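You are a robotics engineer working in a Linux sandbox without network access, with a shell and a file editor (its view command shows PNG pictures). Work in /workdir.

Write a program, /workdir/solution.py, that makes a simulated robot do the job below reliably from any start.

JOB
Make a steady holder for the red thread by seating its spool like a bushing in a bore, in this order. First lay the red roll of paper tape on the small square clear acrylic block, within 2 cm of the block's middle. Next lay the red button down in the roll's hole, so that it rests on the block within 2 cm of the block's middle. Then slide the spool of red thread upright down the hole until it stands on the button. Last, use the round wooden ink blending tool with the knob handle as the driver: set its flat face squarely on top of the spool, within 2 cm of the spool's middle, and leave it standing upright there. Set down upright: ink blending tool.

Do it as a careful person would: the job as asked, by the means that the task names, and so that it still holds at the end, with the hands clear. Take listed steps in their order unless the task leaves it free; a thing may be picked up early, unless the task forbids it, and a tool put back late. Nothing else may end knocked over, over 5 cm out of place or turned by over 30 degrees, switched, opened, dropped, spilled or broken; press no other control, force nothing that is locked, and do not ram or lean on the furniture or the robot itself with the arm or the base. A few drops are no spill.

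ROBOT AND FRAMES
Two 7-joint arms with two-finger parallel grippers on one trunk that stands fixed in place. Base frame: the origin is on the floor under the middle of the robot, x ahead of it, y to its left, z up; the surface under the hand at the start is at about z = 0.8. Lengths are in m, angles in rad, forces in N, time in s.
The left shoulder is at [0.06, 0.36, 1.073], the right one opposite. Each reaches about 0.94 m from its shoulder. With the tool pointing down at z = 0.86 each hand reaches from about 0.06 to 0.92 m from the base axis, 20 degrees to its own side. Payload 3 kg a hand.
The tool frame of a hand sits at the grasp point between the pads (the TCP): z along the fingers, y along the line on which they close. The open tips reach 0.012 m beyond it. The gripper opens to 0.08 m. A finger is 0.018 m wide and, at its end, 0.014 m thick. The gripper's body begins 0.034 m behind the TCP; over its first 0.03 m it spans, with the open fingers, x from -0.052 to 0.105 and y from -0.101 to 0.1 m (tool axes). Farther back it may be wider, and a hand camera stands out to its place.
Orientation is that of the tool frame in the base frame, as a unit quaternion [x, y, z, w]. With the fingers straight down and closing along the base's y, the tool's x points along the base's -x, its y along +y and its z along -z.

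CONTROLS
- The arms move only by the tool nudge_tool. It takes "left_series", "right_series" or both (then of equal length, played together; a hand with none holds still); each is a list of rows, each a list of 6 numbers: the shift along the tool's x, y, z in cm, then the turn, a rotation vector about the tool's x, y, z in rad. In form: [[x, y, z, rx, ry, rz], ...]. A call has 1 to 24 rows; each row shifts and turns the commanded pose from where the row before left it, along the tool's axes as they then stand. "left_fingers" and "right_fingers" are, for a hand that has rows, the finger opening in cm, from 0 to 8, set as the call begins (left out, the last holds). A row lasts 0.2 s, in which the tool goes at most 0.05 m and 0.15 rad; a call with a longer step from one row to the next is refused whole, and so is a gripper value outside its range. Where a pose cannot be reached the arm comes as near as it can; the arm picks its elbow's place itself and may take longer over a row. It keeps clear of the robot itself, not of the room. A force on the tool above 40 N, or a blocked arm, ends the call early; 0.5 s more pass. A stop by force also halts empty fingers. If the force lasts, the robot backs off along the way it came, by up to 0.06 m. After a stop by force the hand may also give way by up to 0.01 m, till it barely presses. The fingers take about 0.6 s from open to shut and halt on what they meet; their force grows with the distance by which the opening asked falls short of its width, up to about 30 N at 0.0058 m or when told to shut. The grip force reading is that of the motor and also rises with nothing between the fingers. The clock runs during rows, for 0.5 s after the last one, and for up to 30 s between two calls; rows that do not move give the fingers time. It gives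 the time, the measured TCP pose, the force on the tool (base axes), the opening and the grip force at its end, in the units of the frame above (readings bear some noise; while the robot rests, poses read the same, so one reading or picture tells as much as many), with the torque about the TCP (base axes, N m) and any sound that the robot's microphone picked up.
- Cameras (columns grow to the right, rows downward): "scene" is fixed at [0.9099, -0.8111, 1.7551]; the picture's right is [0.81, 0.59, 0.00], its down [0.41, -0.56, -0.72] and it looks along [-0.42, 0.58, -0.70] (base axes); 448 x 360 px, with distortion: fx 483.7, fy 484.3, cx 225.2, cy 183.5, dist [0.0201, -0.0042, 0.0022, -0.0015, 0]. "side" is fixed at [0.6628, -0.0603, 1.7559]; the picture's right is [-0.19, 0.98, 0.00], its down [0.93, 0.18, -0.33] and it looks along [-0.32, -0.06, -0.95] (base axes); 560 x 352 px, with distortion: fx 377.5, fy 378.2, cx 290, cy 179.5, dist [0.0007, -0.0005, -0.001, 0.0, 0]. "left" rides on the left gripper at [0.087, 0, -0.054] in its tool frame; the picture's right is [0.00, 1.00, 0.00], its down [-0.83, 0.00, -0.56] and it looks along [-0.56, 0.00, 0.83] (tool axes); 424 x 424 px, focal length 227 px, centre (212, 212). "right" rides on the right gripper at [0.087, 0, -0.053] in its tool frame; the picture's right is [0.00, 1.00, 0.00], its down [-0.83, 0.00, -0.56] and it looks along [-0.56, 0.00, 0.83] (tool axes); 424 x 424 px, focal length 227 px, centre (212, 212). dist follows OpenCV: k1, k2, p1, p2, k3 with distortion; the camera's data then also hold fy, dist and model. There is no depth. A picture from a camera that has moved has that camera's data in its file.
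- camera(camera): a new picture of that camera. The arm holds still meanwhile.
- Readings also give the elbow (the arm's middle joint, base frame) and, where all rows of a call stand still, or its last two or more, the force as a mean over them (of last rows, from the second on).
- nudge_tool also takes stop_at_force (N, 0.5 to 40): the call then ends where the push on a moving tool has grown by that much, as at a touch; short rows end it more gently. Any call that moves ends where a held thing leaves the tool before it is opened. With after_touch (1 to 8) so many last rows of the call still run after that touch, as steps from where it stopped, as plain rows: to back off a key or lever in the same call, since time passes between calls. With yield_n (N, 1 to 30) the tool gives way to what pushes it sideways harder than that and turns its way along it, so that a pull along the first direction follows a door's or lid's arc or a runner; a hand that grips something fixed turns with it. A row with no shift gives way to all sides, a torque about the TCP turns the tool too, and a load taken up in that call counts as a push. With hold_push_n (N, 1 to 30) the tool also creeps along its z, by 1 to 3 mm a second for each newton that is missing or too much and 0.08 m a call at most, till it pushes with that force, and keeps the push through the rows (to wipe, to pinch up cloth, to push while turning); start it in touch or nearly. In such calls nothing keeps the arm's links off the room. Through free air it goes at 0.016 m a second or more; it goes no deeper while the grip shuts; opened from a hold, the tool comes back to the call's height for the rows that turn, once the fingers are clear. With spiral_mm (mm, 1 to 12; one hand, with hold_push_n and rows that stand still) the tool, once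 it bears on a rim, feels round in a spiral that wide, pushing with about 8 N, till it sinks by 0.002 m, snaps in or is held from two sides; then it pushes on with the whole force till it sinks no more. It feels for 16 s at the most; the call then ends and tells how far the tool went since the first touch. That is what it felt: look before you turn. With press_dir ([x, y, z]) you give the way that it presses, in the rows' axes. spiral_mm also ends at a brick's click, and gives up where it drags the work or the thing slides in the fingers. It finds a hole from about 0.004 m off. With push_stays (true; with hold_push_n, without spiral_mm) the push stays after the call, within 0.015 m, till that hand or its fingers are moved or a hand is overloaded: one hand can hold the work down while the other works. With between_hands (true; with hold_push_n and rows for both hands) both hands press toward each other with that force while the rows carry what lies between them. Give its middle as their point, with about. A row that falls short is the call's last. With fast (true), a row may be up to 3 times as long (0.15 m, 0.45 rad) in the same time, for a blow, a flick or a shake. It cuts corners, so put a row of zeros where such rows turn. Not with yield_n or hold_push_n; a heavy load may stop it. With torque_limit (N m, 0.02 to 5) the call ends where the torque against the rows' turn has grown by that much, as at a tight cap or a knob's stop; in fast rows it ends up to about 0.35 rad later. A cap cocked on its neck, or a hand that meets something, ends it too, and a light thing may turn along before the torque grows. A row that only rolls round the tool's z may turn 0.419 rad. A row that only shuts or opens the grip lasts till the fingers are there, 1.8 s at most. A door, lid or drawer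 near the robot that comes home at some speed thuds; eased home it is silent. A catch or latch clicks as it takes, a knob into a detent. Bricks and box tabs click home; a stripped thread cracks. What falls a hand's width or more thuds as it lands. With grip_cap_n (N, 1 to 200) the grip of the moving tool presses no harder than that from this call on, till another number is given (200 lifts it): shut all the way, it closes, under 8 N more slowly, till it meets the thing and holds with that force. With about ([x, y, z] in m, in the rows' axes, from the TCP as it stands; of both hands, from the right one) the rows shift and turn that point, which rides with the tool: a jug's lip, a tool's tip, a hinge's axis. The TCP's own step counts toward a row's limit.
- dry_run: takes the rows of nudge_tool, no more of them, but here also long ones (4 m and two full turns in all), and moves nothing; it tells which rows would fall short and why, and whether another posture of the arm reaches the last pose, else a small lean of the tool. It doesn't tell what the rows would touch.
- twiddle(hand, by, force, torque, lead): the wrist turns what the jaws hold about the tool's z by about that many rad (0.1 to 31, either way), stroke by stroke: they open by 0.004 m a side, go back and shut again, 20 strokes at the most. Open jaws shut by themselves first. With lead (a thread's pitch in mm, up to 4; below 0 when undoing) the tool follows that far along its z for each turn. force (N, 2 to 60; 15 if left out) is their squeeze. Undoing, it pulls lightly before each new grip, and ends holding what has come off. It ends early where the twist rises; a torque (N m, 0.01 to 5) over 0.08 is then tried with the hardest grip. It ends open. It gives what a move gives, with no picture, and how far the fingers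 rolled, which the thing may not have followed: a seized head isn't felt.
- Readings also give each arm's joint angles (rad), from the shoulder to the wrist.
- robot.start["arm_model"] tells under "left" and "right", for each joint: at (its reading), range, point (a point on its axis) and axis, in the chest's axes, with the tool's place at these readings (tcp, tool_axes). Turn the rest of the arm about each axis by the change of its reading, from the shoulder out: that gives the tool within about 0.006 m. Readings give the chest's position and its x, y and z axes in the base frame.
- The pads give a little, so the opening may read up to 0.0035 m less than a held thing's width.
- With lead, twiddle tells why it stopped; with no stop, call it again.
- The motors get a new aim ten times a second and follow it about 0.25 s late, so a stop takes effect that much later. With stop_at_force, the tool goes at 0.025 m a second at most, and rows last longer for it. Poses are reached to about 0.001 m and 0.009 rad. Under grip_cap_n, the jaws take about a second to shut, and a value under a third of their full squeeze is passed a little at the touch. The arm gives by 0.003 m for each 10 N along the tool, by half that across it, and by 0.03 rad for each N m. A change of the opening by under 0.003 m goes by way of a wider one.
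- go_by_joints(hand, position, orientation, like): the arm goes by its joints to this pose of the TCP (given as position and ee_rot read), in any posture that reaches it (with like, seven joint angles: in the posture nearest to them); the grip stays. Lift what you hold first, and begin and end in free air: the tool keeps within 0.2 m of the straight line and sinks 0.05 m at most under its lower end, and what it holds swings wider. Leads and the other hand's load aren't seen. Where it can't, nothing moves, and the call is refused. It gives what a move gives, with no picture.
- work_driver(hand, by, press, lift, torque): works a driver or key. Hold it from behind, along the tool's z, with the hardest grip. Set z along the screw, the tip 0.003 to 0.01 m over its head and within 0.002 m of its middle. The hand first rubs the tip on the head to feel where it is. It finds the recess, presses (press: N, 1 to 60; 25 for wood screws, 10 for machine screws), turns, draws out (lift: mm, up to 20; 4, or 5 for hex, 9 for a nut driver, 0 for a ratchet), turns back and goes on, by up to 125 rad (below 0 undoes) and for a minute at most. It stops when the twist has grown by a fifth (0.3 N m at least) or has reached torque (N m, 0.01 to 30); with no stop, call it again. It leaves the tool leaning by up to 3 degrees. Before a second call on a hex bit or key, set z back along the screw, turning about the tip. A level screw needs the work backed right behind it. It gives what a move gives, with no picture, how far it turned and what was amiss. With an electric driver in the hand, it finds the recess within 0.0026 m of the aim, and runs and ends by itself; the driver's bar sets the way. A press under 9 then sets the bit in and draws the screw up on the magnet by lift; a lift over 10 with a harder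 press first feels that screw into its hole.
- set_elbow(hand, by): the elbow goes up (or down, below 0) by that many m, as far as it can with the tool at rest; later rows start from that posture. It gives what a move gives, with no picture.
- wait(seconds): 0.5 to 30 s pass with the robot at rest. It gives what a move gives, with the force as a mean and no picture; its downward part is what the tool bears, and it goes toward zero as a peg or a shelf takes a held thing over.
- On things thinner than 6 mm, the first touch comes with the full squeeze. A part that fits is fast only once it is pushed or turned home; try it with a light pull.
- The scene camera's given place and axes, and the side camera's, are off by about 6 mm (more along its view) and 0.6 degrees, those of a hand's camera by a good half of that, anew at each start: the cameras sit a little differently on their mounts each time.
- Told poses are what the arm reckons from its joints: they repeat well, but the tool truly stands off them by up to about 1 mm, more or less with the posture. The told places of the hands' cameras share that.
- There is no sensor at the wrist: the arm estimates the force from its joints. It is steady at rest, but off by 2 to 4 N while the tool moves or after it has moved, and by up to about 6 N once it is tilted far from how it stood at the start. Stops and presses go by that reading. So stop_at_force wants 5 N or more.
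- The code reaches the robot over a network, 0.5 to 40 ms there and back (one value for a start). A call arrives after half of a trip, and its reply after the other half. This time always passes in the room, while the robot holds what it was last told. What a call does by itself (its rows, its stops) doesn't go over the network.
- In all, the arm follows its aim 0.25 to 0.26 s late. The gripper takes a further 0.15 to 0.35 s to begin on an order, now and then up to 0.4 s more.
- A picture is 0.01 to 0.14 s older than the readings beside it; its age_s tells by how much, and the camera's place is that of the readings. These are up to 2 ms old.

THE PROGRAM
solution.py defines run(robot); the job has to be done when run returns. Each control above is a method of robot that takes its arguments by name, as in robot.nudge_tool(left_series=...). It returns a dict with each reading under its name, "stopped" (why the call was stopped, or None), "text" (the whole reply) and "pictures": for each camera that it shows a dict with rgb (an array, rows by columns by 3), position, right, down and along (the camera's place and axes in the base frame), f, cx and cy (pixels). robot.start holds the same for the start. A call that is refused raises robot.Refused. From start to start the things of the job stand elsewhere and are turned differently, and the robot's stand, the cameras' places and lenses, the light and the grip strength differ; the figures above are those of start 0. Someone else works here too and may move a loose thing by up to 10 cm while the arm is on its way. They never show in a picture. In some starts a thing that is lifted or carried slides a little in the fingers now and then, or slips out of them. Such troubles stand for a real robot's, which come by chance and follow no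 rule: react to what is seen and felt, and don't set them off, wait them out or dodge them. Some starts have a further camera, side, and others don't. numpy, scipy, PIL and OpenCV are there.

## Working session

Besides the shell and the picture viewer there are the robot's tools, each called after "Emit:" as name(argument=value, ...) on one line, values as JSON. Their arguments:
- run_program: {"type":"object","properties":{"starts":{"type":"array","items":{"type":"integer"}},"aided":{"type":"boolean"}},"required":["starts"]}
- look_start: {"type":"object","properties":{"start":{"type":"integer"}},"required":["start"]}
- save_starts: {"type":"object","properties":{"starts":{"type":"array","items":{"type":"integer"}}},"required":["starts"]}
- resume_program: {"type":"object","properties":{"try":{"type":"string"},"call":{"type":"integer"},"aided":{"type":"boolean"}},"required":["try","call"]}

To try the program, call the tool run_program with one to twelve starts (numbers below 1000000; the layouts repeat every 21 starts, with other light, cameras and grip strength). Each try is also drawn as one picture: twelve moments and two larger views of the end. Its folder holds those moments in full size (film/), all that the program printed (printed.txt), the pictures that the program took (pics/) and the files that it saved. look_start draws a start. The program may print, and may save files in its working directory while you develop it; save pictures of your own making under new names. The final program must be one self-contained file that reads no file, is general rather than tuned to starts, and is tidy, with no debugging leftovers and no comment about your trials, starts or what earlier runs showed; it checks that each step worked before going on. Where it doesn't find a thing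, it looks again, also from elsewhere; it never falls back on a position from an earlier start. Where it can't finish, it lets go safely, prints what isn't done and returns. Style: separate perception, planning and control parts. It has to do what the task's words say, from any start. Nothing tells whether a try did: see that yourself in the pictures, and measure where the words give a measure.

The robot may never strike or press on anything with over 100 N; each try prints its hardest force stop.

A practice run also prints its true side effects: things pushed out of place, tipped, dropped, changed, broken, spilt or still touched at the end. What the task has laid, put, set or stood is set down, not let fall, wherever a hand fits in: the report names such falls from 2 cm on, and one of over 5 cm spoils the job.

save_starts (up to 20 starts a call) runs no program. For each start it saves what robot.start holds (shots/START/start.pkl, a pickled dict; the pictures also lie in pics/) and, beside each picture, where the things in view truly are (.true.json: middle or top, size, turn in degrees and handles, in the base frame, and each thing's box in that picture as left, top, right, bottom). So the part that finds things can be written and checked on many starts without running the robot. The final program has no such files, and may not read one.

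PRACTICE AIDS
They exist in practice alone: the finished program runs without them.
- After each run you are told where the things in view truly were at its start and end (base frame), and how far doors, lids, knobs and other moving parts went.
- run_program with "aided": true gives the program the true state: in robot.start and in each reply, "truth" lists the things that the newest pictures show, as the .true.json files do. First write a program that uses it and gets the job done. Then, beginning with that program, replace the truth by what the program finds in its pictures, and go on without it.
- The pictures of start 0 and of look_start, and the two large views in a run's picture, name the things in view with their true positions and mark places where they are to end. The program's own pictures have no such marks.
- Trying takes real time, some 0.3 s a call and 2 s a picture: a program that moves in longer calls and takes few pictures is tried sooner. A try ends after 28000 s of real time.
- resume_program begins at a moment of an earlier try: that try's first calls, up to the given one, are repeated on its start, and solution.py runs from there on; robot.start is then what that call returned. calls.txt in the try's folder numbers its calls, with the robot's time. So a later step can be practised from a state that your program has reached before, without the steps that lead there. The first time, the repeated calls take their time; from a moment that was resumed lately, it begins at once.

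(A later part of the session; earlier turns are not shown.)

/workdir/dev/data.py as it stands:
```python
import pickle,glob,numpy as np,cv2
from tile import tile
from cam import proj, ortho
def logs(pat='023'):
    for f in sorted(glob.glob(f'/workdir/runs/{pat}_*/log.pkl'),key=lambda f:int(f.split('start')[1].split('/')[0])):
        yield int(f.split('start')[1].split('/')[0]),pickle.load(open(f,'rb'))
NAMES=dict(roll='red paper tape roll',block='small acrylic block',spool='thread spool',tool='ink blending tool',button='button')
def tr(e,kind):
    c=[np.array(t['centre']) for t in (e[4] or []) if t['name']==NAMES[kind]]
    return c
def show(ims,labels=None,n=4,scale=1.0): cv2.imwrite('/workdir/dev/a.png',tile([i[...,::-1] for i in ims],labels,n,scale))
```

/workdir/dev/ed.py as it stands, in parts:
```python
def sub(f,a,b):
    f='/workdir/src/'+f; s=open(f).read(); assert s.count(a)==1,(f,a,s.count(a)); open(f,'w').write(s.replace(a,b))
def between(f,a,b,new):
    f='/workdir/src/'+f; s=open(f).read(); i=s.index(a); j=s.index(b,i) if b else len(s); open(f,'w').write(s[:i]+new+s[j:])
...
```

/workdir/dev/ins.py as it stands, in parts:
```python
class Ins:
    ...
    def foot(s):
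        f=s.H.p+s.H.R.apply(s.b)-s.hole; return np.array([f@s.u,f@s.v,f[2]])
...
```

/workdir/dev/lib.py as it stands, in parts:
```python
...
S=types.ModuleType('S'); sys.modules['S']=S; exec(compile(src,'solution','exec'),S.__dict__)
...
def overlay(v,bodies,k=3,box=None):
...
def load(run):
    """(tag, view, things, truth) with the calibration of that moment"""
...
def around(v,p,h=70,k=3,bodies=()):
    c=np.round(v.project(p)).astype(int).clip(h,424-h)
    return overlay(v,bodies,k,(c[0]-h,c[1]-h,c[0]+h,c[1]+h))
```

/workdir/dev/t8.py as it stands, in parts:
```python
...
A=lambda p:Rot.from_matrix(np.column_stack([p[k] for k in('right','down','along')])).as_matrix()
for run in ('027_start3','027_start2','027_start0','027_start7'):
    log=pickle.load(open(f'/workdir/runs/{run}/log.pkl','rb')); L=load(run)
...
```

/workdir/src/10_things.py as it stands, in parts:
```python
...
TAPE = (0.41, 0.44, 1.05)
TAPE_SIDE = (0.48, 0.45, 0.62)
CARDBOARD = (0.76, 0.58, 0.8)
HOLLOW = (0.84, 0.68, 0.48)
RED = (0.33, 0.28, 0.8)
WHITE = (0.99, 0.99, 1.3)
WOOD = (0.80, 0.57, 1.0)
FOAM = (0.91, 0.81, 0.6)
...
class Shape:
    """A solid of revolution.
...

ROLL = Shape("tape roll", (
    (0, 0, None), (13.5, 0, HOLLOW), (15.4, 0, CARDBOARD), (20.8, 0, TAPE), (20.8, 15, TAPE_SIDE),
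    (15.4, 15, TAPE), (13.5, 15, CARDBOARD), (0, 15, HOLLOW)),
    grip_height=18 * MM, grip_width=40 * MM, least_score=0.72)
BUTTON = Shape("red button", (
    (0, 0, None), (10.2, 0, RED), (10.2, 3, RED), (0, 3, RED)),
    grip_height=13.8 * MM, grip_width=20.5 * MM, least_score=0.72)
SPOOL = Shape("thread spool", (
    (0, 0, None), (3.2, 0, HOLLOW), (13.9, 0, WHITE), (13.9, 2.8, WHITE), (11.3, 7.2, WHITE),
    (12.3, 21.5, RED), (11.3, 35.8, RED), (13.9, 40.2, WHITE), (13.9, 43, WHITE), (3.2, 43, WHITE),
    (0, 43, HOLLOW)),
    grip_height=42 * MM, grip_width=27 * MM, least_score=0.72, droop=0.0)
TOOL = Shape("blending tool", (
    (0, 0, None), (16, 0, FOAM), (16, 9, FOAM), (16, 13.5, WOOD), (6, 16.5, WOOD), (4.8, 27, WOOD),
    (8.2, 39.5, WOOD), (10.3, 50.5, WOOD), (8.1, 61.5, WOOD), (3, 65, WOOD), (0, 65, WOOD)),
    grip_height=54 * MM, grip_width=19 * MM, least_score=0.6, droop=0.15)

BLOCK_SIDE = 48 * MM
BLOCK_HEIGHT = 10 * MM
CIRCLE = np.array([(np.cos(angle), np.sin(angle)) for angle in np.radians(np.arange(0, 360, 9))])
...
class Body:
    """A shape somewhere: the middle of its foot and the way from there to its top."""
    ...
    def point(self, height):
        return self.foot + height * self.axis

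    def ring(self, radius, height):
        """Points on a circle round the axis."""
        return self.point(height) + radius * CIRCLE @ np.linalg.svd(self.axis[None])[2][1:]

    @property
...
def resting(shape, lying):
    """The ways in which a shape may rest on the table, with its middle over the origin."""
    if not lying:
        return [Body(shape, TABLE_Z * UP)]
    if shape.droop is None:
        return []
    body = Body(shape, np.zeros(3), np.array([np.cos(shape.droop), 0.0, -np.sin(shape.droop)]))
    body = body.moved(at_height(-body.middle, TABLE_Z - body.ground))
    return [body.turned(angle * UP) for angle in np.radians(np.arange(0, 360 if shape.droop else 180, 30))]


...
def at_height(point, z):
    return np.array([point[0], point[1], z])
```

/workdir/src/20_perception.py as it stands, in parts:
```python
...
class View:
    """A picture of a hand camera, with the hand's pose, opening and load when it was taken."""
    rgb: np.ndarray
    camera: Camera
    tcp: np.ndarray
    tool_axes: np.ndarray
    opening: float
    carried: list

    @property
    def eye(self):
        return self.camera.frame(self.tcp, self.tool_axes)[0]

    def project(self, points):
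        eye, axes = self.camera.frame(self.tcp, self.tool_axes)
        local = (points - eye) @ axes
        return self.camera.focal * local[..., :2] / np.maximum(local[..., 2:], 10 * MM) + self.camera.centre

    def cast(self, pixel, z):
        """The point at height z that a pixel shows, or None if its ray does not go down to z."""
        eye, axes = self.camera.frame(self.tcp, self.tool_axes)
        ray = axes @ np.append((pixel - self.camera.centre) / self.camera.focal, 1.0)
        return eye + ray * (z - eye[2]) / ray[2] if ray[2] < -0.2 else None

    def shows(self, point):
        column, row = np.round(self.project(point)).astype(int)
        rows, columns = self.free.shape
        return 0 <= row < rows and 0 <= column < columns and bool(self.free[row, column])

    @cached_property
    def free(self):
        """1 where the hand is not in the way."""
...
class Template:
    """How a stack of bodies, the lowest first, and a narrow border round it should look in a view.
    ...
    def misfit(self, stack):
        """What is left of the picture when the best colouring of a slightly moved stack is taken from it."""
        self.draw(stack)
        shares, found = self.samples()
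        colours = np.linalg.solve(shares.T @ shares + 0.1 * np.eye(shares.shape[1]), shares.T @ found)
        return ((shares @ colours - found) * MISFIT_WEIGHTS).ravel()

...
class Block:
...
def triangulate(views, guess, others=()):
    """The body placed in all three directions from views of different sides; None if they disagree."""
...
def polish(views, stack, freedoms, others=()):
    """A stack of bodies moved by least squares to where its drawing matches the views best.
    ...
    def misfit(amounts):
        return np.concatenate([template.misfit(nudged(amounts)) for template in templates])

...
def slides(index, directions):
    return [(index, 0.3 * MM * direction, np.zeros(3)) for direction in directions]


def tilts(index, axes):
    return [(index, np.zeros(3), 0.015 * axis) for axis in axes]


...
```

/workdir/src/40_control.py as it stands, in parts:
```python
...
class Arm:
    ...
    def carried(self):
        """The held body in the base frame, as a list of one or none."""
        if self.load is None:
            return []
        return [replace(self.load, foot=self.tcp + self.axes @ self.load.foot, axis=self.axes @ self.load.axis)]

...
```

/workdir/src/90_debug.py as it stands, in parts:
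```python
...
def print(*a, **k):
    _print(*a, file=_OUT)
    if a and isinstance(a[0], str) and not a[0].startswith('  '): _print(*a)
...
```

Emit:
resume_program(try="030_start1", call=108, aided=true)

```text
start 1: the program ran to its end; ended at 320 s after 60 calls; force stops 0; side effects: spool red is still touched; picture: runs/031_start1/film.png
truly, at the start (base frame, m): red paper tape roll middle [0.504, 0.103, 0.807], turned 57.0 degrees; small acrylic block middle [0.712, -0.058, 0.809], turned -75.0 degrees; button middle [0.538, -0.299, 0.802], turned 146.0 degrees; thread spool middle [0.565, 0.101, 0.821], turned 139.0 degrees; ink blending tool middle [0.43, 0.1, 0.832], turned 153.0 degrees; button middle [0.555, -0.25, 0.802], turned -90.0 degrees; teal sparkle pen middle [0.627, -0.415, 0.806], turned 92.0 degrees; large acrylic block middle [0.655, 0.225, 0.806], turned -82.0 degrees; silver sparkle pen middle [0.664, -0.418, 0.806], turned 95.0 degrees; fine-tip glue bottle middle [0.555, -0.45, 0.812], turned -90.0 degrees; glue nozzle middle [0.595, -0.45, 0.812], turned -90.0 degrees; medium silver snowflake middle [0.727, -0.048, 0.804], turned -88.0 degrees; white background card middle [0.67, 0.35, 0.8], turned -94.0 degrees; gold sparkle pen middle [0.701, -0.422, 0.806], turned 98.0 degrees; wax picker middle [0.735, -0.397, 0.804], turned -3.0 degrees; large silver snowflake middle [0.784, -0.084, 0.804], turned -33.0 degrees
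truly, at the end (base frame, m): red paper tape roll middle [0.713, -0.06, 0.822], turned 6.0 degrees; small acrylic block middle [0.712, -0.058, 0.809], turned -75.0 degrees; button middle [0.714, -0.06, 0.816], turned -107.0 degrees; thread spool middle [0.713, -0.06, 0.865], turned -119.0 degrees; ink blending tool middle [0.43, 0.1, 0.832], turned 153.0 degrees; medium silver snowflake middle [0.727, -0.048, 0.804], turned -88.0 degrees; white card panel middle [0.768, -0.055, 0.804], turned -129.0 degrees; grid paper pad middle [0.774, -0.061, 0.802], turned -90.0 degrees; small silver snowflake middle [0.769, -0.017, 0.804], turned -67.0 degrees; large silver snowflake middle [0.784, -0.084, 0.804], turned -33.0 degrees; practice card middle [0.906, -0.193, 0.816], turned -100.0 degrees; aqua snowflake middle [0.881, -0.228, 0.817], turned -77.0 degrees; scratched cutting plate middle [0.9, -0.208, 0.814], turned -96.0 degrees; frosted base plate middle [0.902, -0.212, 0.807], turned -97.0 degrees; yellow plastic shim middle [0.908, -0.209, 0.812], turned -93.0 degrees; button middle [0.555, -0.25, 0.802], turned -90.0 degrees
0.004 2 mean [ 0.25 -0.77 -0.43] sd [0.21 0.27 0.26]
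[[0.4, -0.4, -0.7], [0.5, -0.8, -0.5], [0.4, -0.8, -0.4], [0.3, -0.9, -0.6], [-0.3, -0.6, -0.8], [0.3, -0.7, -0.3], [0.1, -0.9, -0.5], [0.3, -1.3, -0.1], [0.3, -0.3, -0.5], [0.2, -1.0, 0.1]]
0.002 1 mean [ 0.15 -0.82 -0.33] sd [0.26 0.36 0.18]
[[0.2, -0.9, -0.2], [0.2, -1.5, -0.5], [0.3, -1.0, 0.0], [-0.2, -0.4, -0.5], [-0.3, -0.4, -0.3], [0.3, -1.0, -0.5], [0.4, -0.3, -0.6], [0.5, -0.7, -0.2], [0.1, -1.2, -0.3], [-0.2, -0.8, -0.2]]
0.008 2 mean [ 0.19 -0.76 -0.22] sd [0.24 0.22 0.19]
[[0.5, -0.8, 0.1], [0.3, -1.1, -0.2], [0.2, -0.5, -0.1], [-0.3, -0.7, -0.5], [0.4, -1.0, -0.1], [-0.1, -0.4, -0.4], [0.1, -0.8, -0.2], [0.4, -0.5, -0.3], [-0.1, -1.0, 0.0], [0.3, -0.8, -0.5]]
0.004 1 mean [ 0.05 -0.79 -0.26] sd [0.22 0.26 0.23]
[[-0.1, -1.1, 0.1], [-0.3, -0.9, -0.7], [0.1, -0.4, -0.4], [0.3, -0.9, -0.1], [-0.0, -0.7, -0.4], [0.1, -0.3, 0.1], [-0.3, -1.1, -0.4], [0.4, -1.1, -0.3], [0.2, -0.8, -0.3], [0.1, -0.7, -0.2]]
plain mean [ 0.19 -0.78 -0.42  0.19 -0.78 -0.42] sd [0.25 0.26 0.12 0.25 0.26 0.12]
[[0.5, -0.8, -0.3, 0.5, -0.8, -0.3], [0.3, -0.6, -0.2, 0.3, -0.6, -0.2], [-0.1, -1.0, -0.4, -0.1, -1.0, -0.5], [0.2, -1.0, -0.4, 0.2, -1.0, -0.4], [0.4, -1.2, -0.5, 0.4, -1.2, -0.5], [0.1, -0.5, -0.4, 0.1, -0.5, -0.3], [-0.0, -0.3, -0.4, -0.0, -0.3, -0.5], [0.3, -0.7, -0.7, 0.3, -0.7, -0.6], [0.5, -0.6, -0.4, 0.5, -0.6, -0.4], [-0.3, -1.1, -0.5, -0.3, -1.1, -0.5]]
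```

```bash
cd /workdir/dev; cat > t10.py <<'E'
from lib import *
L=load('030_start1')
ims=[]
for i in (28,29):
    tag,v,th,tr=L[i]; print(tag)
    b=th.get('thread spool') or v.carried[0]
    ims.append(around(v,b.middle,60,5,[])); ims.append(around(v,b.middle,60,5,[b]))
ims.append(cv2.resize(overlay(L[29][1],[L[29][2]['tape roll']],2),(600,600)))
tag,v,th,tr=L[31]; print(tag); ims.append(around(v,th['thread spool'].middle,60,5,[]))
show(ims,n=3,scale=0.85)
E
python3 t10.py
```

```text
101 fetch/grasp
106 seat_spool/aim_at
125 inspect/measure
```

View /workdir/dev/a.png

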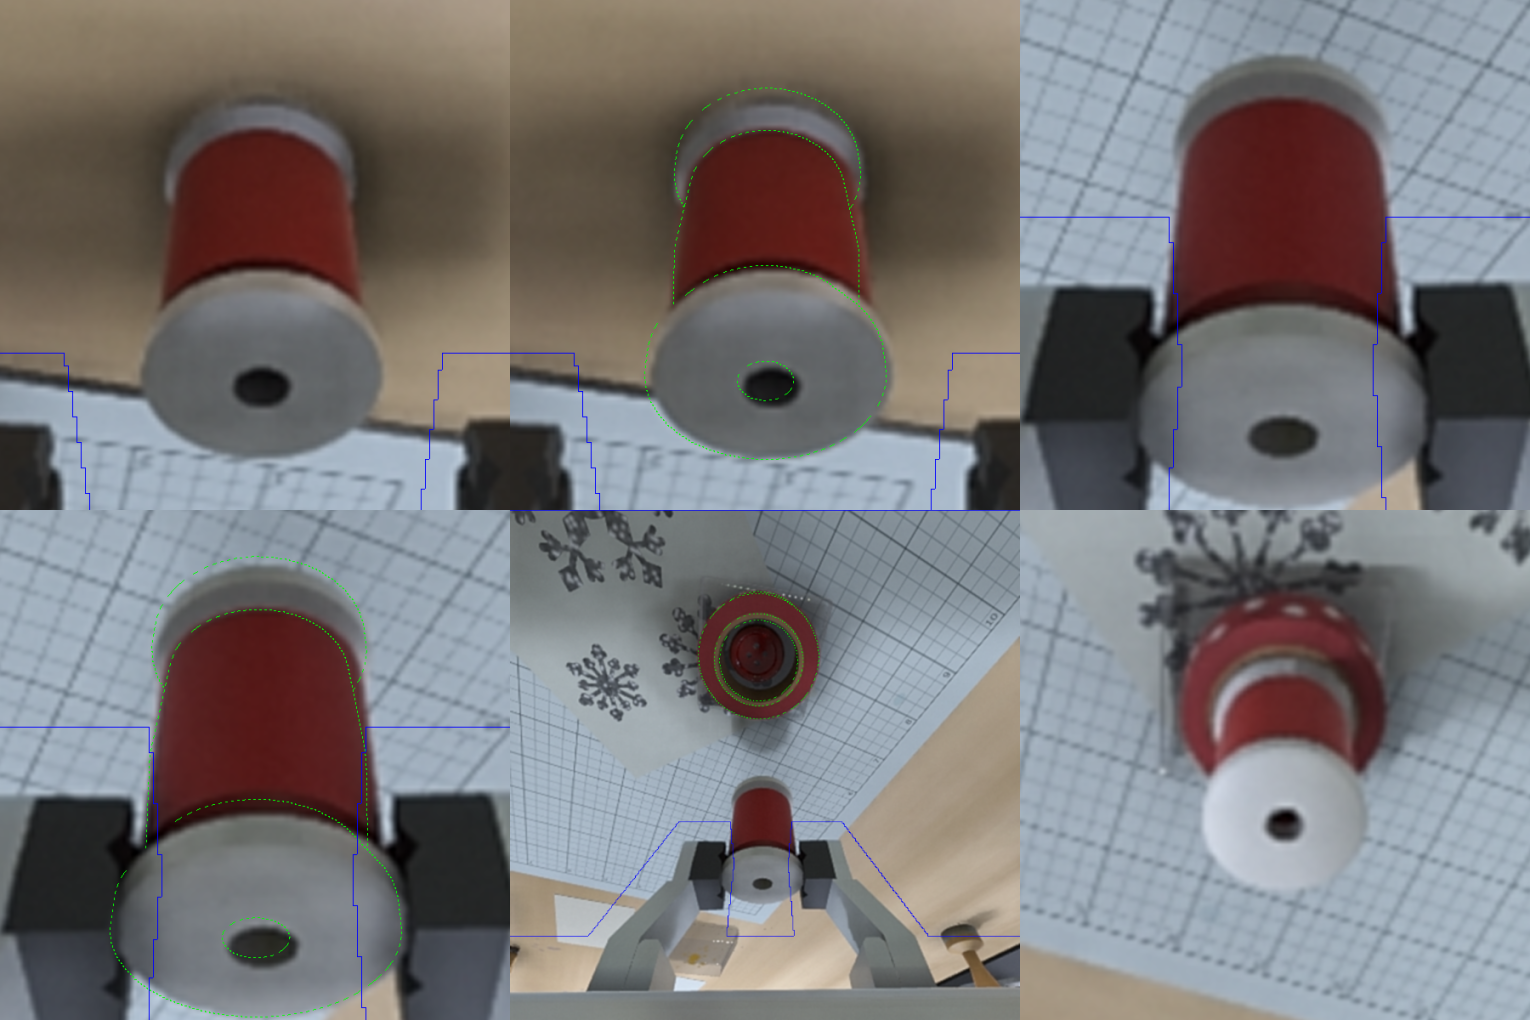

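```bash
cd /workdir/dev; cat > t11.py <<'E'
from lib import *
from dataclasses import replace
import sys
def spool(p):
    r0,r1,h1,r2,h2,r3,h3,r4,H,rh=p
    W,R,Ho=S.WHITE,S.RED,S.HOLLOW
    return replace(S.SPOOL,outline=((0,0,None),(rh,0,Ho),(r0,0,W),(r1,h1,W),(r2,h2,W),(r3,h3,W),(r4,H/2,R),(r3,H-h3,R),(r2,H-h2,W),(r1,H-h1,W),(r0,H,W),(rh,H,W),(0,H,Ho)))
groups=[]
for run in ['030_start1','030_start4','030_start5','030_start6','030_start8','027_start0','027_start2','027_start3','027_start7']:
    try: L=load(run)
    except Exception as e: print(run,e); continue
    for i,(tag,v,th,tr) in enumerate(L):
        if 'fetch/grasp' in tag and 'thread spool' in th:
            b=th['thread spool']
            if S.gap(v.tcp,b.foot)<0.01 and abs(b.foot[2]-0.8)<0.003 and 'measure' in L[i-1][0] and 'measure' in L[i-2][0]:
                groups.append([[L[i-2][1],L[i-1][1],v],S.at_height(b.foot,0.8)]); print(run,i,b.foot*1000)
p=np.array([12.5,13.8,1.2,13.8,3.2,11.9,6.5,12.2,42.6,3.0]); free=[0,1,2,4,5,6,7,8,9]
for it in range(10):
    p[3]=p[1]; sh=spool(p); J=[]; r=[]
    for g in groups:
        b=S.polish(g[0],[S.Body(sh,g[1])],S.slides(0,np.eye(3)[:2]))[0]; g[1]=b.foot
        T=[S.Template(v,[b]) for v in g[0]]
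        f=lambda q,d=np.zeros(3):np.concatenate([t.misfit([S.Body(spool(np.r_[q[:3],q[1],q[4:]]),b.foot+d)]) for t in T])
        Jp=np.column_stack([(f(p+0.3*np.eye(10)[k])-f(p-0.3*np.eye(10)[k]))/0.6 for k in free])
        Jn=np.column_stack([(f(p,0.0003*e)-f(p,-0.0003*e))/0.6 for e in np.eye(3)[:2]])
        Jp-=Jn@np.linalg.lstsq(Jn,Jp,rcond=None)[0]
        J.append(Jp); r.append(f(p))
    J=np.vstack(J); r=np.concatenate(r); w=(1+(r/0.1)**2)**-0.5
    A=(J*w[:,None]); d=np.linalg.solve(A.T@A+0.3*np.eye(len(free)),-A.T@(r*w)).clip(-0.5,0.5)
    p[free]+=1.3*d; print(it,round(float(r@r),1),p)
for g in groups:
    b=S.polish(g[0],[S.Body(spool(np.r_[p[:3],p[1],p[4:]]),g[1])],S.slides(0,np.eye(3))+S.tilts(0,np.eye(3)[:2]))[0]; print((b.foot-g[1])*1000,np.degrees(b.axis[:2]))
E
time python3 t11.py
```

```text
030_start1 28 [565.26 100.85 798.79]
030_start4 36 [533.62 273.37 798.2 ]
030_start5 64 [467.33 375.83 799.14]
030_start6 40 [362.29 290.91 799.41]
030_start8 28 [444.45  68.05 798.77]
027_start0 34 [443.62 154.99 799.15]
027_start2 28 [578.28  18.44 798.55]
027_start3 37 [588.09 352.79 797.67]
027_start3 43 [676.6  220.23 799.28]
027_start3 49 [676.52 220.82 798.51]
027_start3 55 [677.15 220.21 798.5 ]
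027_start3 61 [677.22 219.72 798.64]
027_start3 67 [677.15 219.22 799.6 ]
027_start3 73 [676.84 219.03 799.2 ]
027_start3 79 [677.05 219.86 798.56]
027_start3 85 [677.26 220.6  799.29]
027_start7 27 [627.21 211.63 798.4 ]
0 1911.2 [12.21 13.74  1.41 13.8   3.85 11.98  7.15 12.21 43.25  2.69]
1 1843.7 [12.11 13.74  1.48 13.74  4.5  12.    7.65 12.21 43.9   2.68]
2 1828.2 [11.89 13.72  1.62 13.74  5.15 12.02  7.86 12.21 44.37  2.74]
3 1811.2 [11.66 13.7   1.73 13.72  5.69 12.02  7.96 12.22 44.63  2.78]
4 1800.5 [11.36 13.69  1.85 13.7   5.94 12.03  8.02 12.23 44.81  2.81]
5 1798.2 [11.11 13.71  1.99 13.69  6.04 12.05  8.09 12.22 44.96  2.83]
6 1802.3 [10.75 13.7   2.04 13.71  6.15 12.06  8.14 12.22 45.06  2.83]
7 1806.0 [10.32 13.71  2.11 13.7   6.19 12.07  8.18 12.21 45.12  2.84]
8 1804.5 [10.32 13.72  2.19 13.71  6.24 12.08  8.23 12.21 45.19  2.84]
9 1806.9 [10.32 13.72  2.22 13.72  6.28 12.09  8.25 12.21 45.24  2.84]
[ 0.17  0.23 -0.79] [ 0.05 -0.01]
[ 0.37 -0.16 -1.05] [ 0.42 -0.11]
[ 0.15 -0.03  0.01] [-0.31  0.08]
[0.11 0.11 0.28] [-0.02  0.03]
[ 0.4  -0.5  -1.29] [-0.02  0.  ]
[1.61 0.08 2.14] [-0.24 -0.04]
[-0.56  0.45 -1.2 ] [0.51 0.38]
[-0.54 -0.03  0.99] [-0.04  0.4 ]
[-0.39  0.21  1.03] [-0.38 -0.02]
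[-0.26  0.35  0.96] [-0.62 -0.4 ]
[-0.35  0.31  1.16] [-0.7  -0.28]
[-0.08  0.08  0.33] [-0.22 -0.03]
[0.03 0.15 0.37] [-0.45 -0.2 ]
[-0.14  0.11  0.53] [-0.31  0.01]
[-0.23  0.18  0.92] [-0.57 -0.12]
[-0.12  0.27  0.76] [-0.61 -0.27]
[ 0.59 -0.43 -0.72] [-0.72  0.64]
real	0m28.178s
user	0m42.592s
sys	0m1.236s
```

```bash
cd /workdir/dev; sed -i 's/free=\[0,1,2,4,5,6,7,8,9\]/free=[0,1,2,4,5,6,7,9]/; s/S.slides(0,np.eye(3)\[:2\]))\[0\]; g\[1\]=b.foot/S.slides(0,np.eye(3)))[0]; g[1]=b.foot/; s/for e in np.eye(3)\[:2\]\]/for e in np.eye(3)]/; s/print((b.foot-g\[1\])\*1000/print(b.foot*1000/; s/; print(run,i,b.foot\*1000)//' t11.py; cat >> t11.py <<'E'
sh=spool(np.r_[p[:3],p[1],p[4:]]); ims=[]
for g in groups[:3]:
    b=S.Body(sh,g[1]); ims+= [around(v,b.middle,50,5,[b]) for v in (g[0][0],g[0][2])]
show(ims,n=3)
E
time python3 t11.py
```

```text
0 1788.3 [12.44 13.76  0.91 13.8   3.85 12.07  6.96 12.16 42.6   2.71]
1 1702.5 [12.02 13.77  0.94 13.76  4.5  12.13  7.07 12.14 42.6   2.72]
2 1665.9 [12.02 13.75  0.95 13.77  4.9  12.14  7.05 12.16 42.6   2.76]
3 1656.5 [12.02 13.72  0.94 13.75  5.07 12.13  7.   12.17 42.6   2.8 ]
4 1652.9 [12.02 13.71  0.95 13.72  5.16 12.13  6.96 12.18 42.6   2.81]
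5 1651.3 [12.02 13.71  0.96 13.71  5.19 12.13  6.93 12.18 42.6   2.82]
6 1650.9 [12.02 13.7   0.96 13.71  5.22 12.13  6.9  12.19 42.6   2.82]
7 1650.0 [12.02 13.7   0.98 13.7   5.24 12.11  6.84 12.19 42.6   2.82]
8 1650.3 [12.02 13.7   0.99 13.7   5.26 12.1   6.78 12.2  42.6   2.83]
9 1651.1 [12.02 13.71  1.   13.7   5.26 12.08  6.72 12.21 42.6   2.83]
[565.11 101.17 800.73] [0.04 0.1 ]
[533.4  273.47 800.43] [ 0.46 -0.15]
[467.2  375.96 801.55] [-0.22  0.08]
[362.24 290.95 801.77] [-0.12 -0.06]
[444.35  68.05 800.22] [-0.03  0.02]
[443.13 157.96 803.49] [-0.39 -0.12]
[579.3   17.91 800.32] [0.4  0.46]
[587.64 352.96 802.49] [0.08 0.37]
[676.73 219.88 802.59] [-0.29 -0.05]
[676.61 220.88 802.52] [-0.5  -0.42]
[677.17 220.24 802.74] [-0.61 -0.33]
[677.38 219.24 801.84] [-0.12 -0.06]
[677.24 218.71 801.9 ] [-0.36 -0.19]
[677.   218.63 802.06] [-0.21 -0.01]
[677.15 219.37 802.49] [-0.47 -0.15]
[677.38 220.05 802.31] [-0.5  -0.26]
[626.82 211.83 800.61] [-0.58  0.54]
real	0m32.532s
user	0m45.178s
sys	0m1.305s
```

View /workdir/dev/a.png

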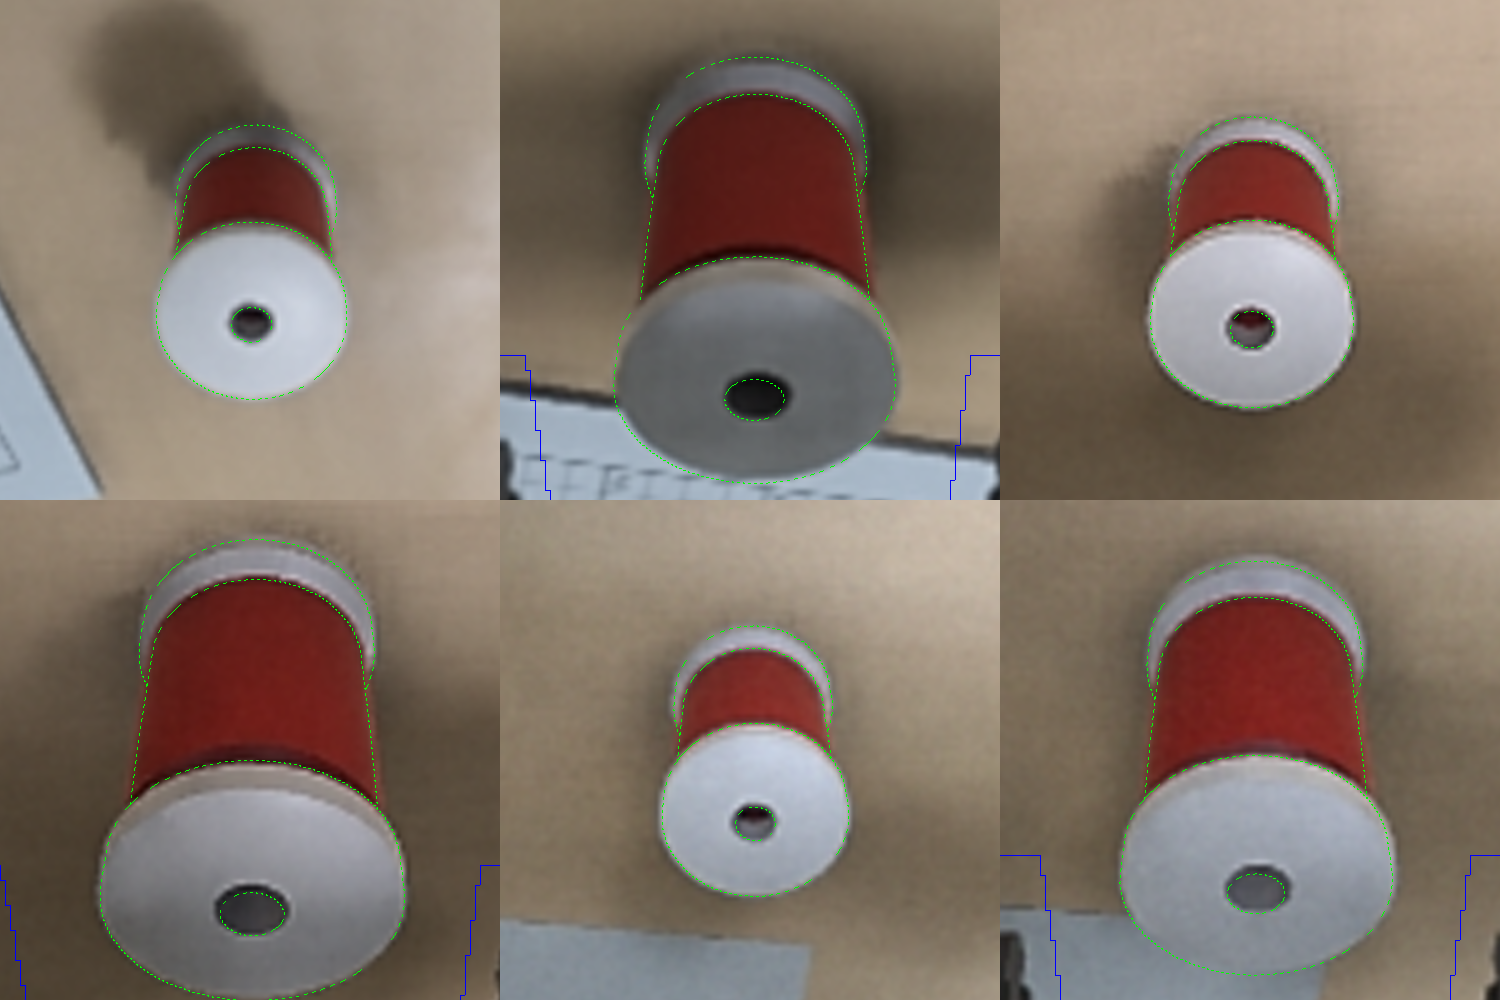

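```bash
cd /workdir/dev; cat > t12.py <<'E'
from lib import *
from dataclasses import replace
import sys
W,R,Ho=S.WHITE,S.RED,S.HOLLOW
def spool(p):
    r0,r1,h1,h2,r3,h3,rh=p; H=42.6
    return replace(S.SPOOL,outline=((0,0,None),(rh,0,Ho),(r0,0,W),(r1,h1,W),(r1,h2,W),(r3,h3,W),(r3,H-h3,R),(r1,H-h2,W),(r1,H-h1,W),(r0,H,W),(rh,H,W),(0,H,Ho)))
def roll(p):
    a,b,c,H=p
    return replace(S.ROLL,outline=((0,0,None),(a,0,Ho),(b,0,S.CARDBOARD),(c,0,S.TAPE),(c,H,S.TAPE_SIDE),(b,H,S.TAPE),(a,H,S.CARDBOARD),(0,H,Ho)))
def tool(p):
    r0,h0,r1,h1,r2,h2,r3,r4,r5,r6,r7=p; F,D=S.FOAM,S.WOOD
    return replace(S.TOOL,outline=((0,0,None),(r0,0,F),(r0,h0,F),(r1,h1,D),(r2,h2,D),(r3,27,D),(r4,39.5,D),(r5,50.5,D),(r6,61.5,D),(r7,65,D),(0,65,D)))
kind=sys.argv[1]
mk,p,name={'spool':(spool,[12.5,13.8,1,4,12.2,6,2.9],'thread spool'),'roll':(roll,[13.5,15.4,20.8,15],'tape roll'),'tool':(tool,[16,9,16,13.5,6,16.5,4.8,8.2,10.3,8.1,3],'blending tool')}[kind]
p=np.array(p,float); n=len(p); groups=[]
for run in ['030_start1','030_start4','030_start5','030_start6','030_start7','030_start8','027_start0','027_start2','027_start3','027_start7']:
    L=load(run)
    for i,(tag,v,th,tr) in enumerate(L):
        if 'fetch/grasp' in tag and name in th:
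            b=th[name]
            if S.gap(v.tcp,b.foot)<0.01 and abs(b.foot[2]-0.8)<0.003 and 'measure' in L[i-1][0] and 'measure' in L[i-2][0]:
                groups.append([[L[i-2][1],L[i-1][1],v],S.at_height(b.foot,0.8)]); print(run,i,b.foot*1000); break
for it in range(8):
    sh=mk(p); J=[]; r=[]
    for g in groups:
        b=S.polish(g[0],[S.Body(sh,g[1])],S.slides(0,np.eye(3)[:2]))[0]; g[1]=b.foot
        T=[S.Template(v,[b]) for v in g[0]]
        f=lambda q,d=np.zeros(3):np.concatenate([t.misfit([S.Body(mk(q),b.foot+d)]) for t in T])
        Jp=np.column_stack([(f(p+0.3*e)-f(p-0.3*e))/0.6 for e in np.eye(n)])
        Jn=np.column_stack([(f(p,0.0003*e)-f(p,-0.0003*e))/0.6 for e in np.eye(3)[:2]])
        Jp-=Jn@np.linalg.lstsq(Jn,Jp,rcond=None)[0]
        J.append(Jp); r.append(f(p))
    J=np.vstack(J); r=np.concatenate(r); w=(1+(r/0.1)**2)**-0.5
    A=(J*w[:,None]); d=np.linalg.solve(A.T@A+0.3*np.eye(n),-A.T@(r*w)).clip(-0.5,0.5)
    p+=1.3*d; print(it,round(float(r@r),1),p)
sh=mk(p); ims=[]
for g in groups:
    b=S.polish(g[0],[S.Body(sh,g[1])],S.slides(0,np.eye(3))+S.tilts(0,np.eye(3)[:2]))[0]; t=S.triangulate(g[0][:2],S.Body(sh,g[1])); print((b.foot-g[1])*1000,np.degrees(b.axis[:2]),None if t is None else ((t.foot-g[1])*1000,round(t.score,2)))
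E
(python3 t12.py spool > s.txt &  python3 t12.py roll > r.txt; python3 t12.py tool > t.txt; wait); cat s.txt r.txt t.txt | cut -c1-150
```

```text
030_start1 28 [565.26 100.85 798.79]
030_start4 36 [533.62 273.37 798.2 ]
030_start5 64 [467.33 375.83 799.14]
030_start6 40 [362.29 290.91 799.41]
030_start8 28 [444.45  68.05 798.77]
027_start0 34 [443.62 154.99 799.15]
027_start2 28 [578.28  18.44 798.55]
027_start3 37 [588.09 352.79 797.67]
027_start7 27 [627.21 211.63 798.4 ]
0 732.3 [13.15 13.81  0.59  4.2  12.09  6.5   2.76]
1 651.7 [13.8  13.79  0.56  4.33 12.04  6.64  2.72]
2 659.4 [13.6  13.81  0.63  4.3  12.02  6.69  2.7 ]
3 643.3 [13.61 13.81  1.15  4.3  12.02  6.72  2.7 ]
4 642.7 [13.54 13.81  0.5   4.31 12.02  6.72  2.69]
5 642.0 [13.81 13.8   1.15  4.32 12.02  6.73  2.69]
6 656.1 [13.61 13.8   1.23  4.32 12.02  6.73  2.69]
7 641.5 [13.54 13.8   0.58  4.33 12.02  6.73  2.69]
[ 0.   -0.03  0.37] [-0.24 -0.2 ] (array([-0.02, -0.42,  0.67]), 0.98)
[-0.02 -0.03 -0.03] [0.1  0.05] (array([-0.  , -0.04, -0.01]), 0.98)
[-0.22  0.    1.02] [-0.67  0.13] (array([-0.36, -0.07,  0.93]), 0.99)
[0.41 0.51 1.39] [0.19 0.32] (array([0.59, 0.67, 1.24]), 0.98)
[ 0.19 -0.24 -0.27] [-0.22  0.27] (array([ 0.14, -0.08,  0.53]), 0.99)
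[1.9  0.16 3.01] [ 0.13 -0.16] (array([ 1.27, -0.55,  0.6 ]), 0.98)
[-0.35  0.07 -0.13] [0.71 0.1 ] (array([-0.11, -0.07, -0.84]), 0.97)
[-0.89  0.04  2.09] [-0.49  0.48] (array([-0.85, -0.22,  0.95]), 0.98)
[ 0.35 -0.3   0.15] [-0.8   0.68] (array([ 0.27, -0.03,  0.32]), 0.98)
030_start1 17 [503.93 102.46 800.28]
030_start4 17 [398.05  92.81 799.9 ]
030_start5 17 [ 449.03 -205.47  800.3 ]
030_start6 17 [317.04 -60.7  800.23]
030_start7 17 [598.58  24.51 799.87]
030_start8 17 [478.42 -38.28 799.79]
027_start0 17 [ 351.85 -225.15  800.46]
027_start2 17 [400.16 -46.38 800.3 ]
027_start3 17 [ 475.88 -166.74  800.07]
027_start7 16 [598.45  24.63 798.91]
0 1713.9 [13.44 15.57 20.75 15.04]
1 1707.8 [13.39 15.55 20.74 15.05]
2 1708.2 [13.39 15.55 20.74 15.05]
3 1707.8 [13.38 15.55 20.74 15.06]
4 1707.9 [13.38 15.55 20.74 15.06]
5 1707.9 [13.38 15.55 20.74 15.06]
6 1708.0 [13.38 15.55 20.74 15.06]
7 1707.9 [13.38 15.55 20.74 15.06]
[ 0.37 -0.12  0.46] [-0.62  0.13] (array([0.32, 0.06, 0.23]), 0.89)
[ 0.12  0.04 -0.26] [ 0.25 -0.09] (array([ 0.11, -0.22, -0.15]), 0.89)
[-0.03 -0.08  0.05] [0.06 0.28] (array([-0.04,  0.05,  0.24]), 0.89)
[ 0.07 -0.17 -0.21] [-0.17  0.21] (array([0.19, 0.04, 0.19]), 0.93)
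[-0.01 -0.06  0.21] [-0.43  0.82] (array([-0.09, -0.5 , -0.19]), 0.92)
[-0.35  0.11 -0.46] [0.34 0.06] (array([-0.41,  0.07, -0.27]), 0.89)
[-0.35  0.99  1.1 ] [ 0.23 -1.53] (array([-0.5 ,  0.83,  0.83]), 0.92)
[ 0.07  0.02 -0.19] [0.12 0.56] (array([ 0.22, -0.03, -0.47]), 0.89)
[-0.57  0.54  1.24] [ 0.37 -0.1 ] (array([-0.56,  0.44,  0.64]), 0.93)
[ 0.59 -0.48 -1.05] [-1.32  1.03] (array([ 0.47, -0.7 , -1.3 ]), 0.91)
030_start1 34 [430.1   99.62 800.43]
030_start4 42 [479.52  77.7  800.  ]
030_start5 70 [441.05 -80.96 800.72]
030_start6 76 [388.78 188.74 800.89]
030_start8 34 [381.23 -65.65 800.  ]
027_start0 53 [366.69 136.65 800.77]
0 180.2 [15.82  9.37 15.51 13.47  6.   16.5   4.78  7.63 10.38  8.39  3.  ]
1 175.9 [15.78  9.38 15.51 13.45  6.   16.5   4.89  7.65 10.32  8.46  3.  ]
2 175.8 [15.77  9.37 15.5  13.44  6.   16.5   4.98  7.61 10.33  8.47  3.  ]
3 175.8 [15.77  9.38 15.5  13.43  6.   16.5   5.05  7.62 10.33  8.47  3.  ]
4 175.8 [15.77  9.39 15.5  13.44  6.   16.5   5.13  7.59 10.33  8.47  3.  ]
5 175.8 [15.77  9.38 15.5  13.45  6.   16.5   5.2   7.59 10.33  8.47  3.  ]
6 175.8 [15.76  9.37 15.5  13.44  6.   16.5   5.24  7.59 10.33  8.47  3.  ]
7 175.8 [15.77  9.4  15.5  13.44  6.   16.5   5.27  7.59 10.33  8.47  3.  ]
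[ 0.38 -0.15 -0.27] [-0.51  0.39] (array([ 0.17,  0.08, -0.25]), 0.84)
[ 0.4  -0.08 -0.76] [-0.29  0.59] (array([ 0.54,  0.3 , -0.79]), 0.84)
[ 0.21 -0.16 -0.12] [-0.53  0.4 ] (array([ 0.01, -0.29, -0.06]), 0.82)
[-0.06 -0.22  0.29] [0.08 0.28] (array([-0.03, -0.04,  0.17]), 0.83)
[ 0.06 -0.18 -0.08] [-0.18  0.49] (array([-0.07, -0.65, -0.89]), 0.81)
[-0.48 -0.28  0.91] [ 0.5  -0.18] (array([-0.2 ,  0.38,  0.75]), 0.85)
```

```bash
cd /workdir; cp -r src dev/src_v2; cd dev; cat ed.py; python3 - <<'E'
from ed import *
between(T,'ROLL = Shape(','BLOCK_SIDE = ','''ROLL = Shape("tape roll", (
    (0, 0, None), (13.4, 0, HOLLOW), (15.5, 0, CARDBOARD), (20.8, 0, TAPE), (20.8, 15, TAPE_SIDE),
    (15.5, 15, TAPE), (13.4, 15, CARDBOARD), (0, 15, HOLLOW)),
    grip_height=18 * MM, grip_width=40 * MM, least_score=0.72)
BUTTON = Shape("red button", (
    (0, 0, None), (10.2, 0, RED), (10.2, 3, RED), (0, 3, RED)),
    grip_height=13.2 * MM, grip_width=20.5 * MM, least_score=0.72)
SPOOL = Shape("thread spool", (
    (0, 0, None), (2.7, 0, HOLLOW), (13.8, 0, WHITE), (13.8, 4.3, WHITE), (12, 6.7, WHITE), (12, 35.9, RED),
    (13.8, 38.3, WHITE), (13.8, 42.6, WHITE), (2.7, 42.6, WHITE), (0, 42.6, HOLLOW)),
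    grip_height=41 * MM, grip_width=27 * MM, least_score=0.72, droop=0.0)
TOOL = Shape("blending tool", (
    (0, 0, None), (15.8, 0, FOAM), (15.8, 9.4, FOAM), (15.5, 13.5, WOOD), (6, 16.5, WOOD), (5.2, 27, WOOD),
    (7.6, 39.5, WOOD), (10.3, 50.5, WOOD), (8.5, 61.5, WOOD), (3, 65, WOOD), (0, 65, WOOD)),
    grip_height=54 * MM, grip_width=19 * MM, least_score=0.6, droop=0.15)

''')
sub(T,'''    @property
    def radius(self):''','''    @property
    def tall(self):
        return self.droop is not None

    @property
    def radius(self):''')
sub(T,'''        return self.point(height) + radius * CIRCLE @ np.linalg.svd(self.axis[None])[2][1:]
''','''        return self.point(height) + radius * CIRCLE @ self.across

    @property
    def across(self):
        """Two unit vectors square to the axis."""
        return np.linalg.svd(self.axis[None])[2][1:]
''')
sub(T,'''    @property
    def lying(self):
        return abs(self.axis[2]) < 0.7
''','''    @property
    def tilt(self):
        """The rotation vector that takes the vertical to its axis."""
        sideways = np.cross(UP, self.axis)
        size = np.linalg.norm(sideways)
        return sideways * np.arctan2(size, self.axis[2]) / max(size, 1e-9)

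    @property
    def slant(self):
        return float(np.linalg.norm(self.tilt))

    @property
    def lying(self):
        return self.slant > 0.8
''')
sub(T,'    if shape.droop is None:\n        return []','    if not shape.tall:\n        return []')
E
```

```text
def sub(f,a,b):
    f='/workdir/src/'+f; s=open(f).read(); assert s.count(a)==1,(f,a,s.count(a)); open(f,'w').write(s.replace(a,b))
def between(f,a,b,new):
    f='/workdir/src/'+f; s=open(f).read(); i=s.index(a); j=s.index(b,i) if b else len(s); open(f,'w').write(s[:i]+new+s[j:])
T,P,L,C,B,J,D='10_things.py','20_perception.py','30_planning.py','40_control.py','50_bench.py','60_job.py','90_debug.py'
```

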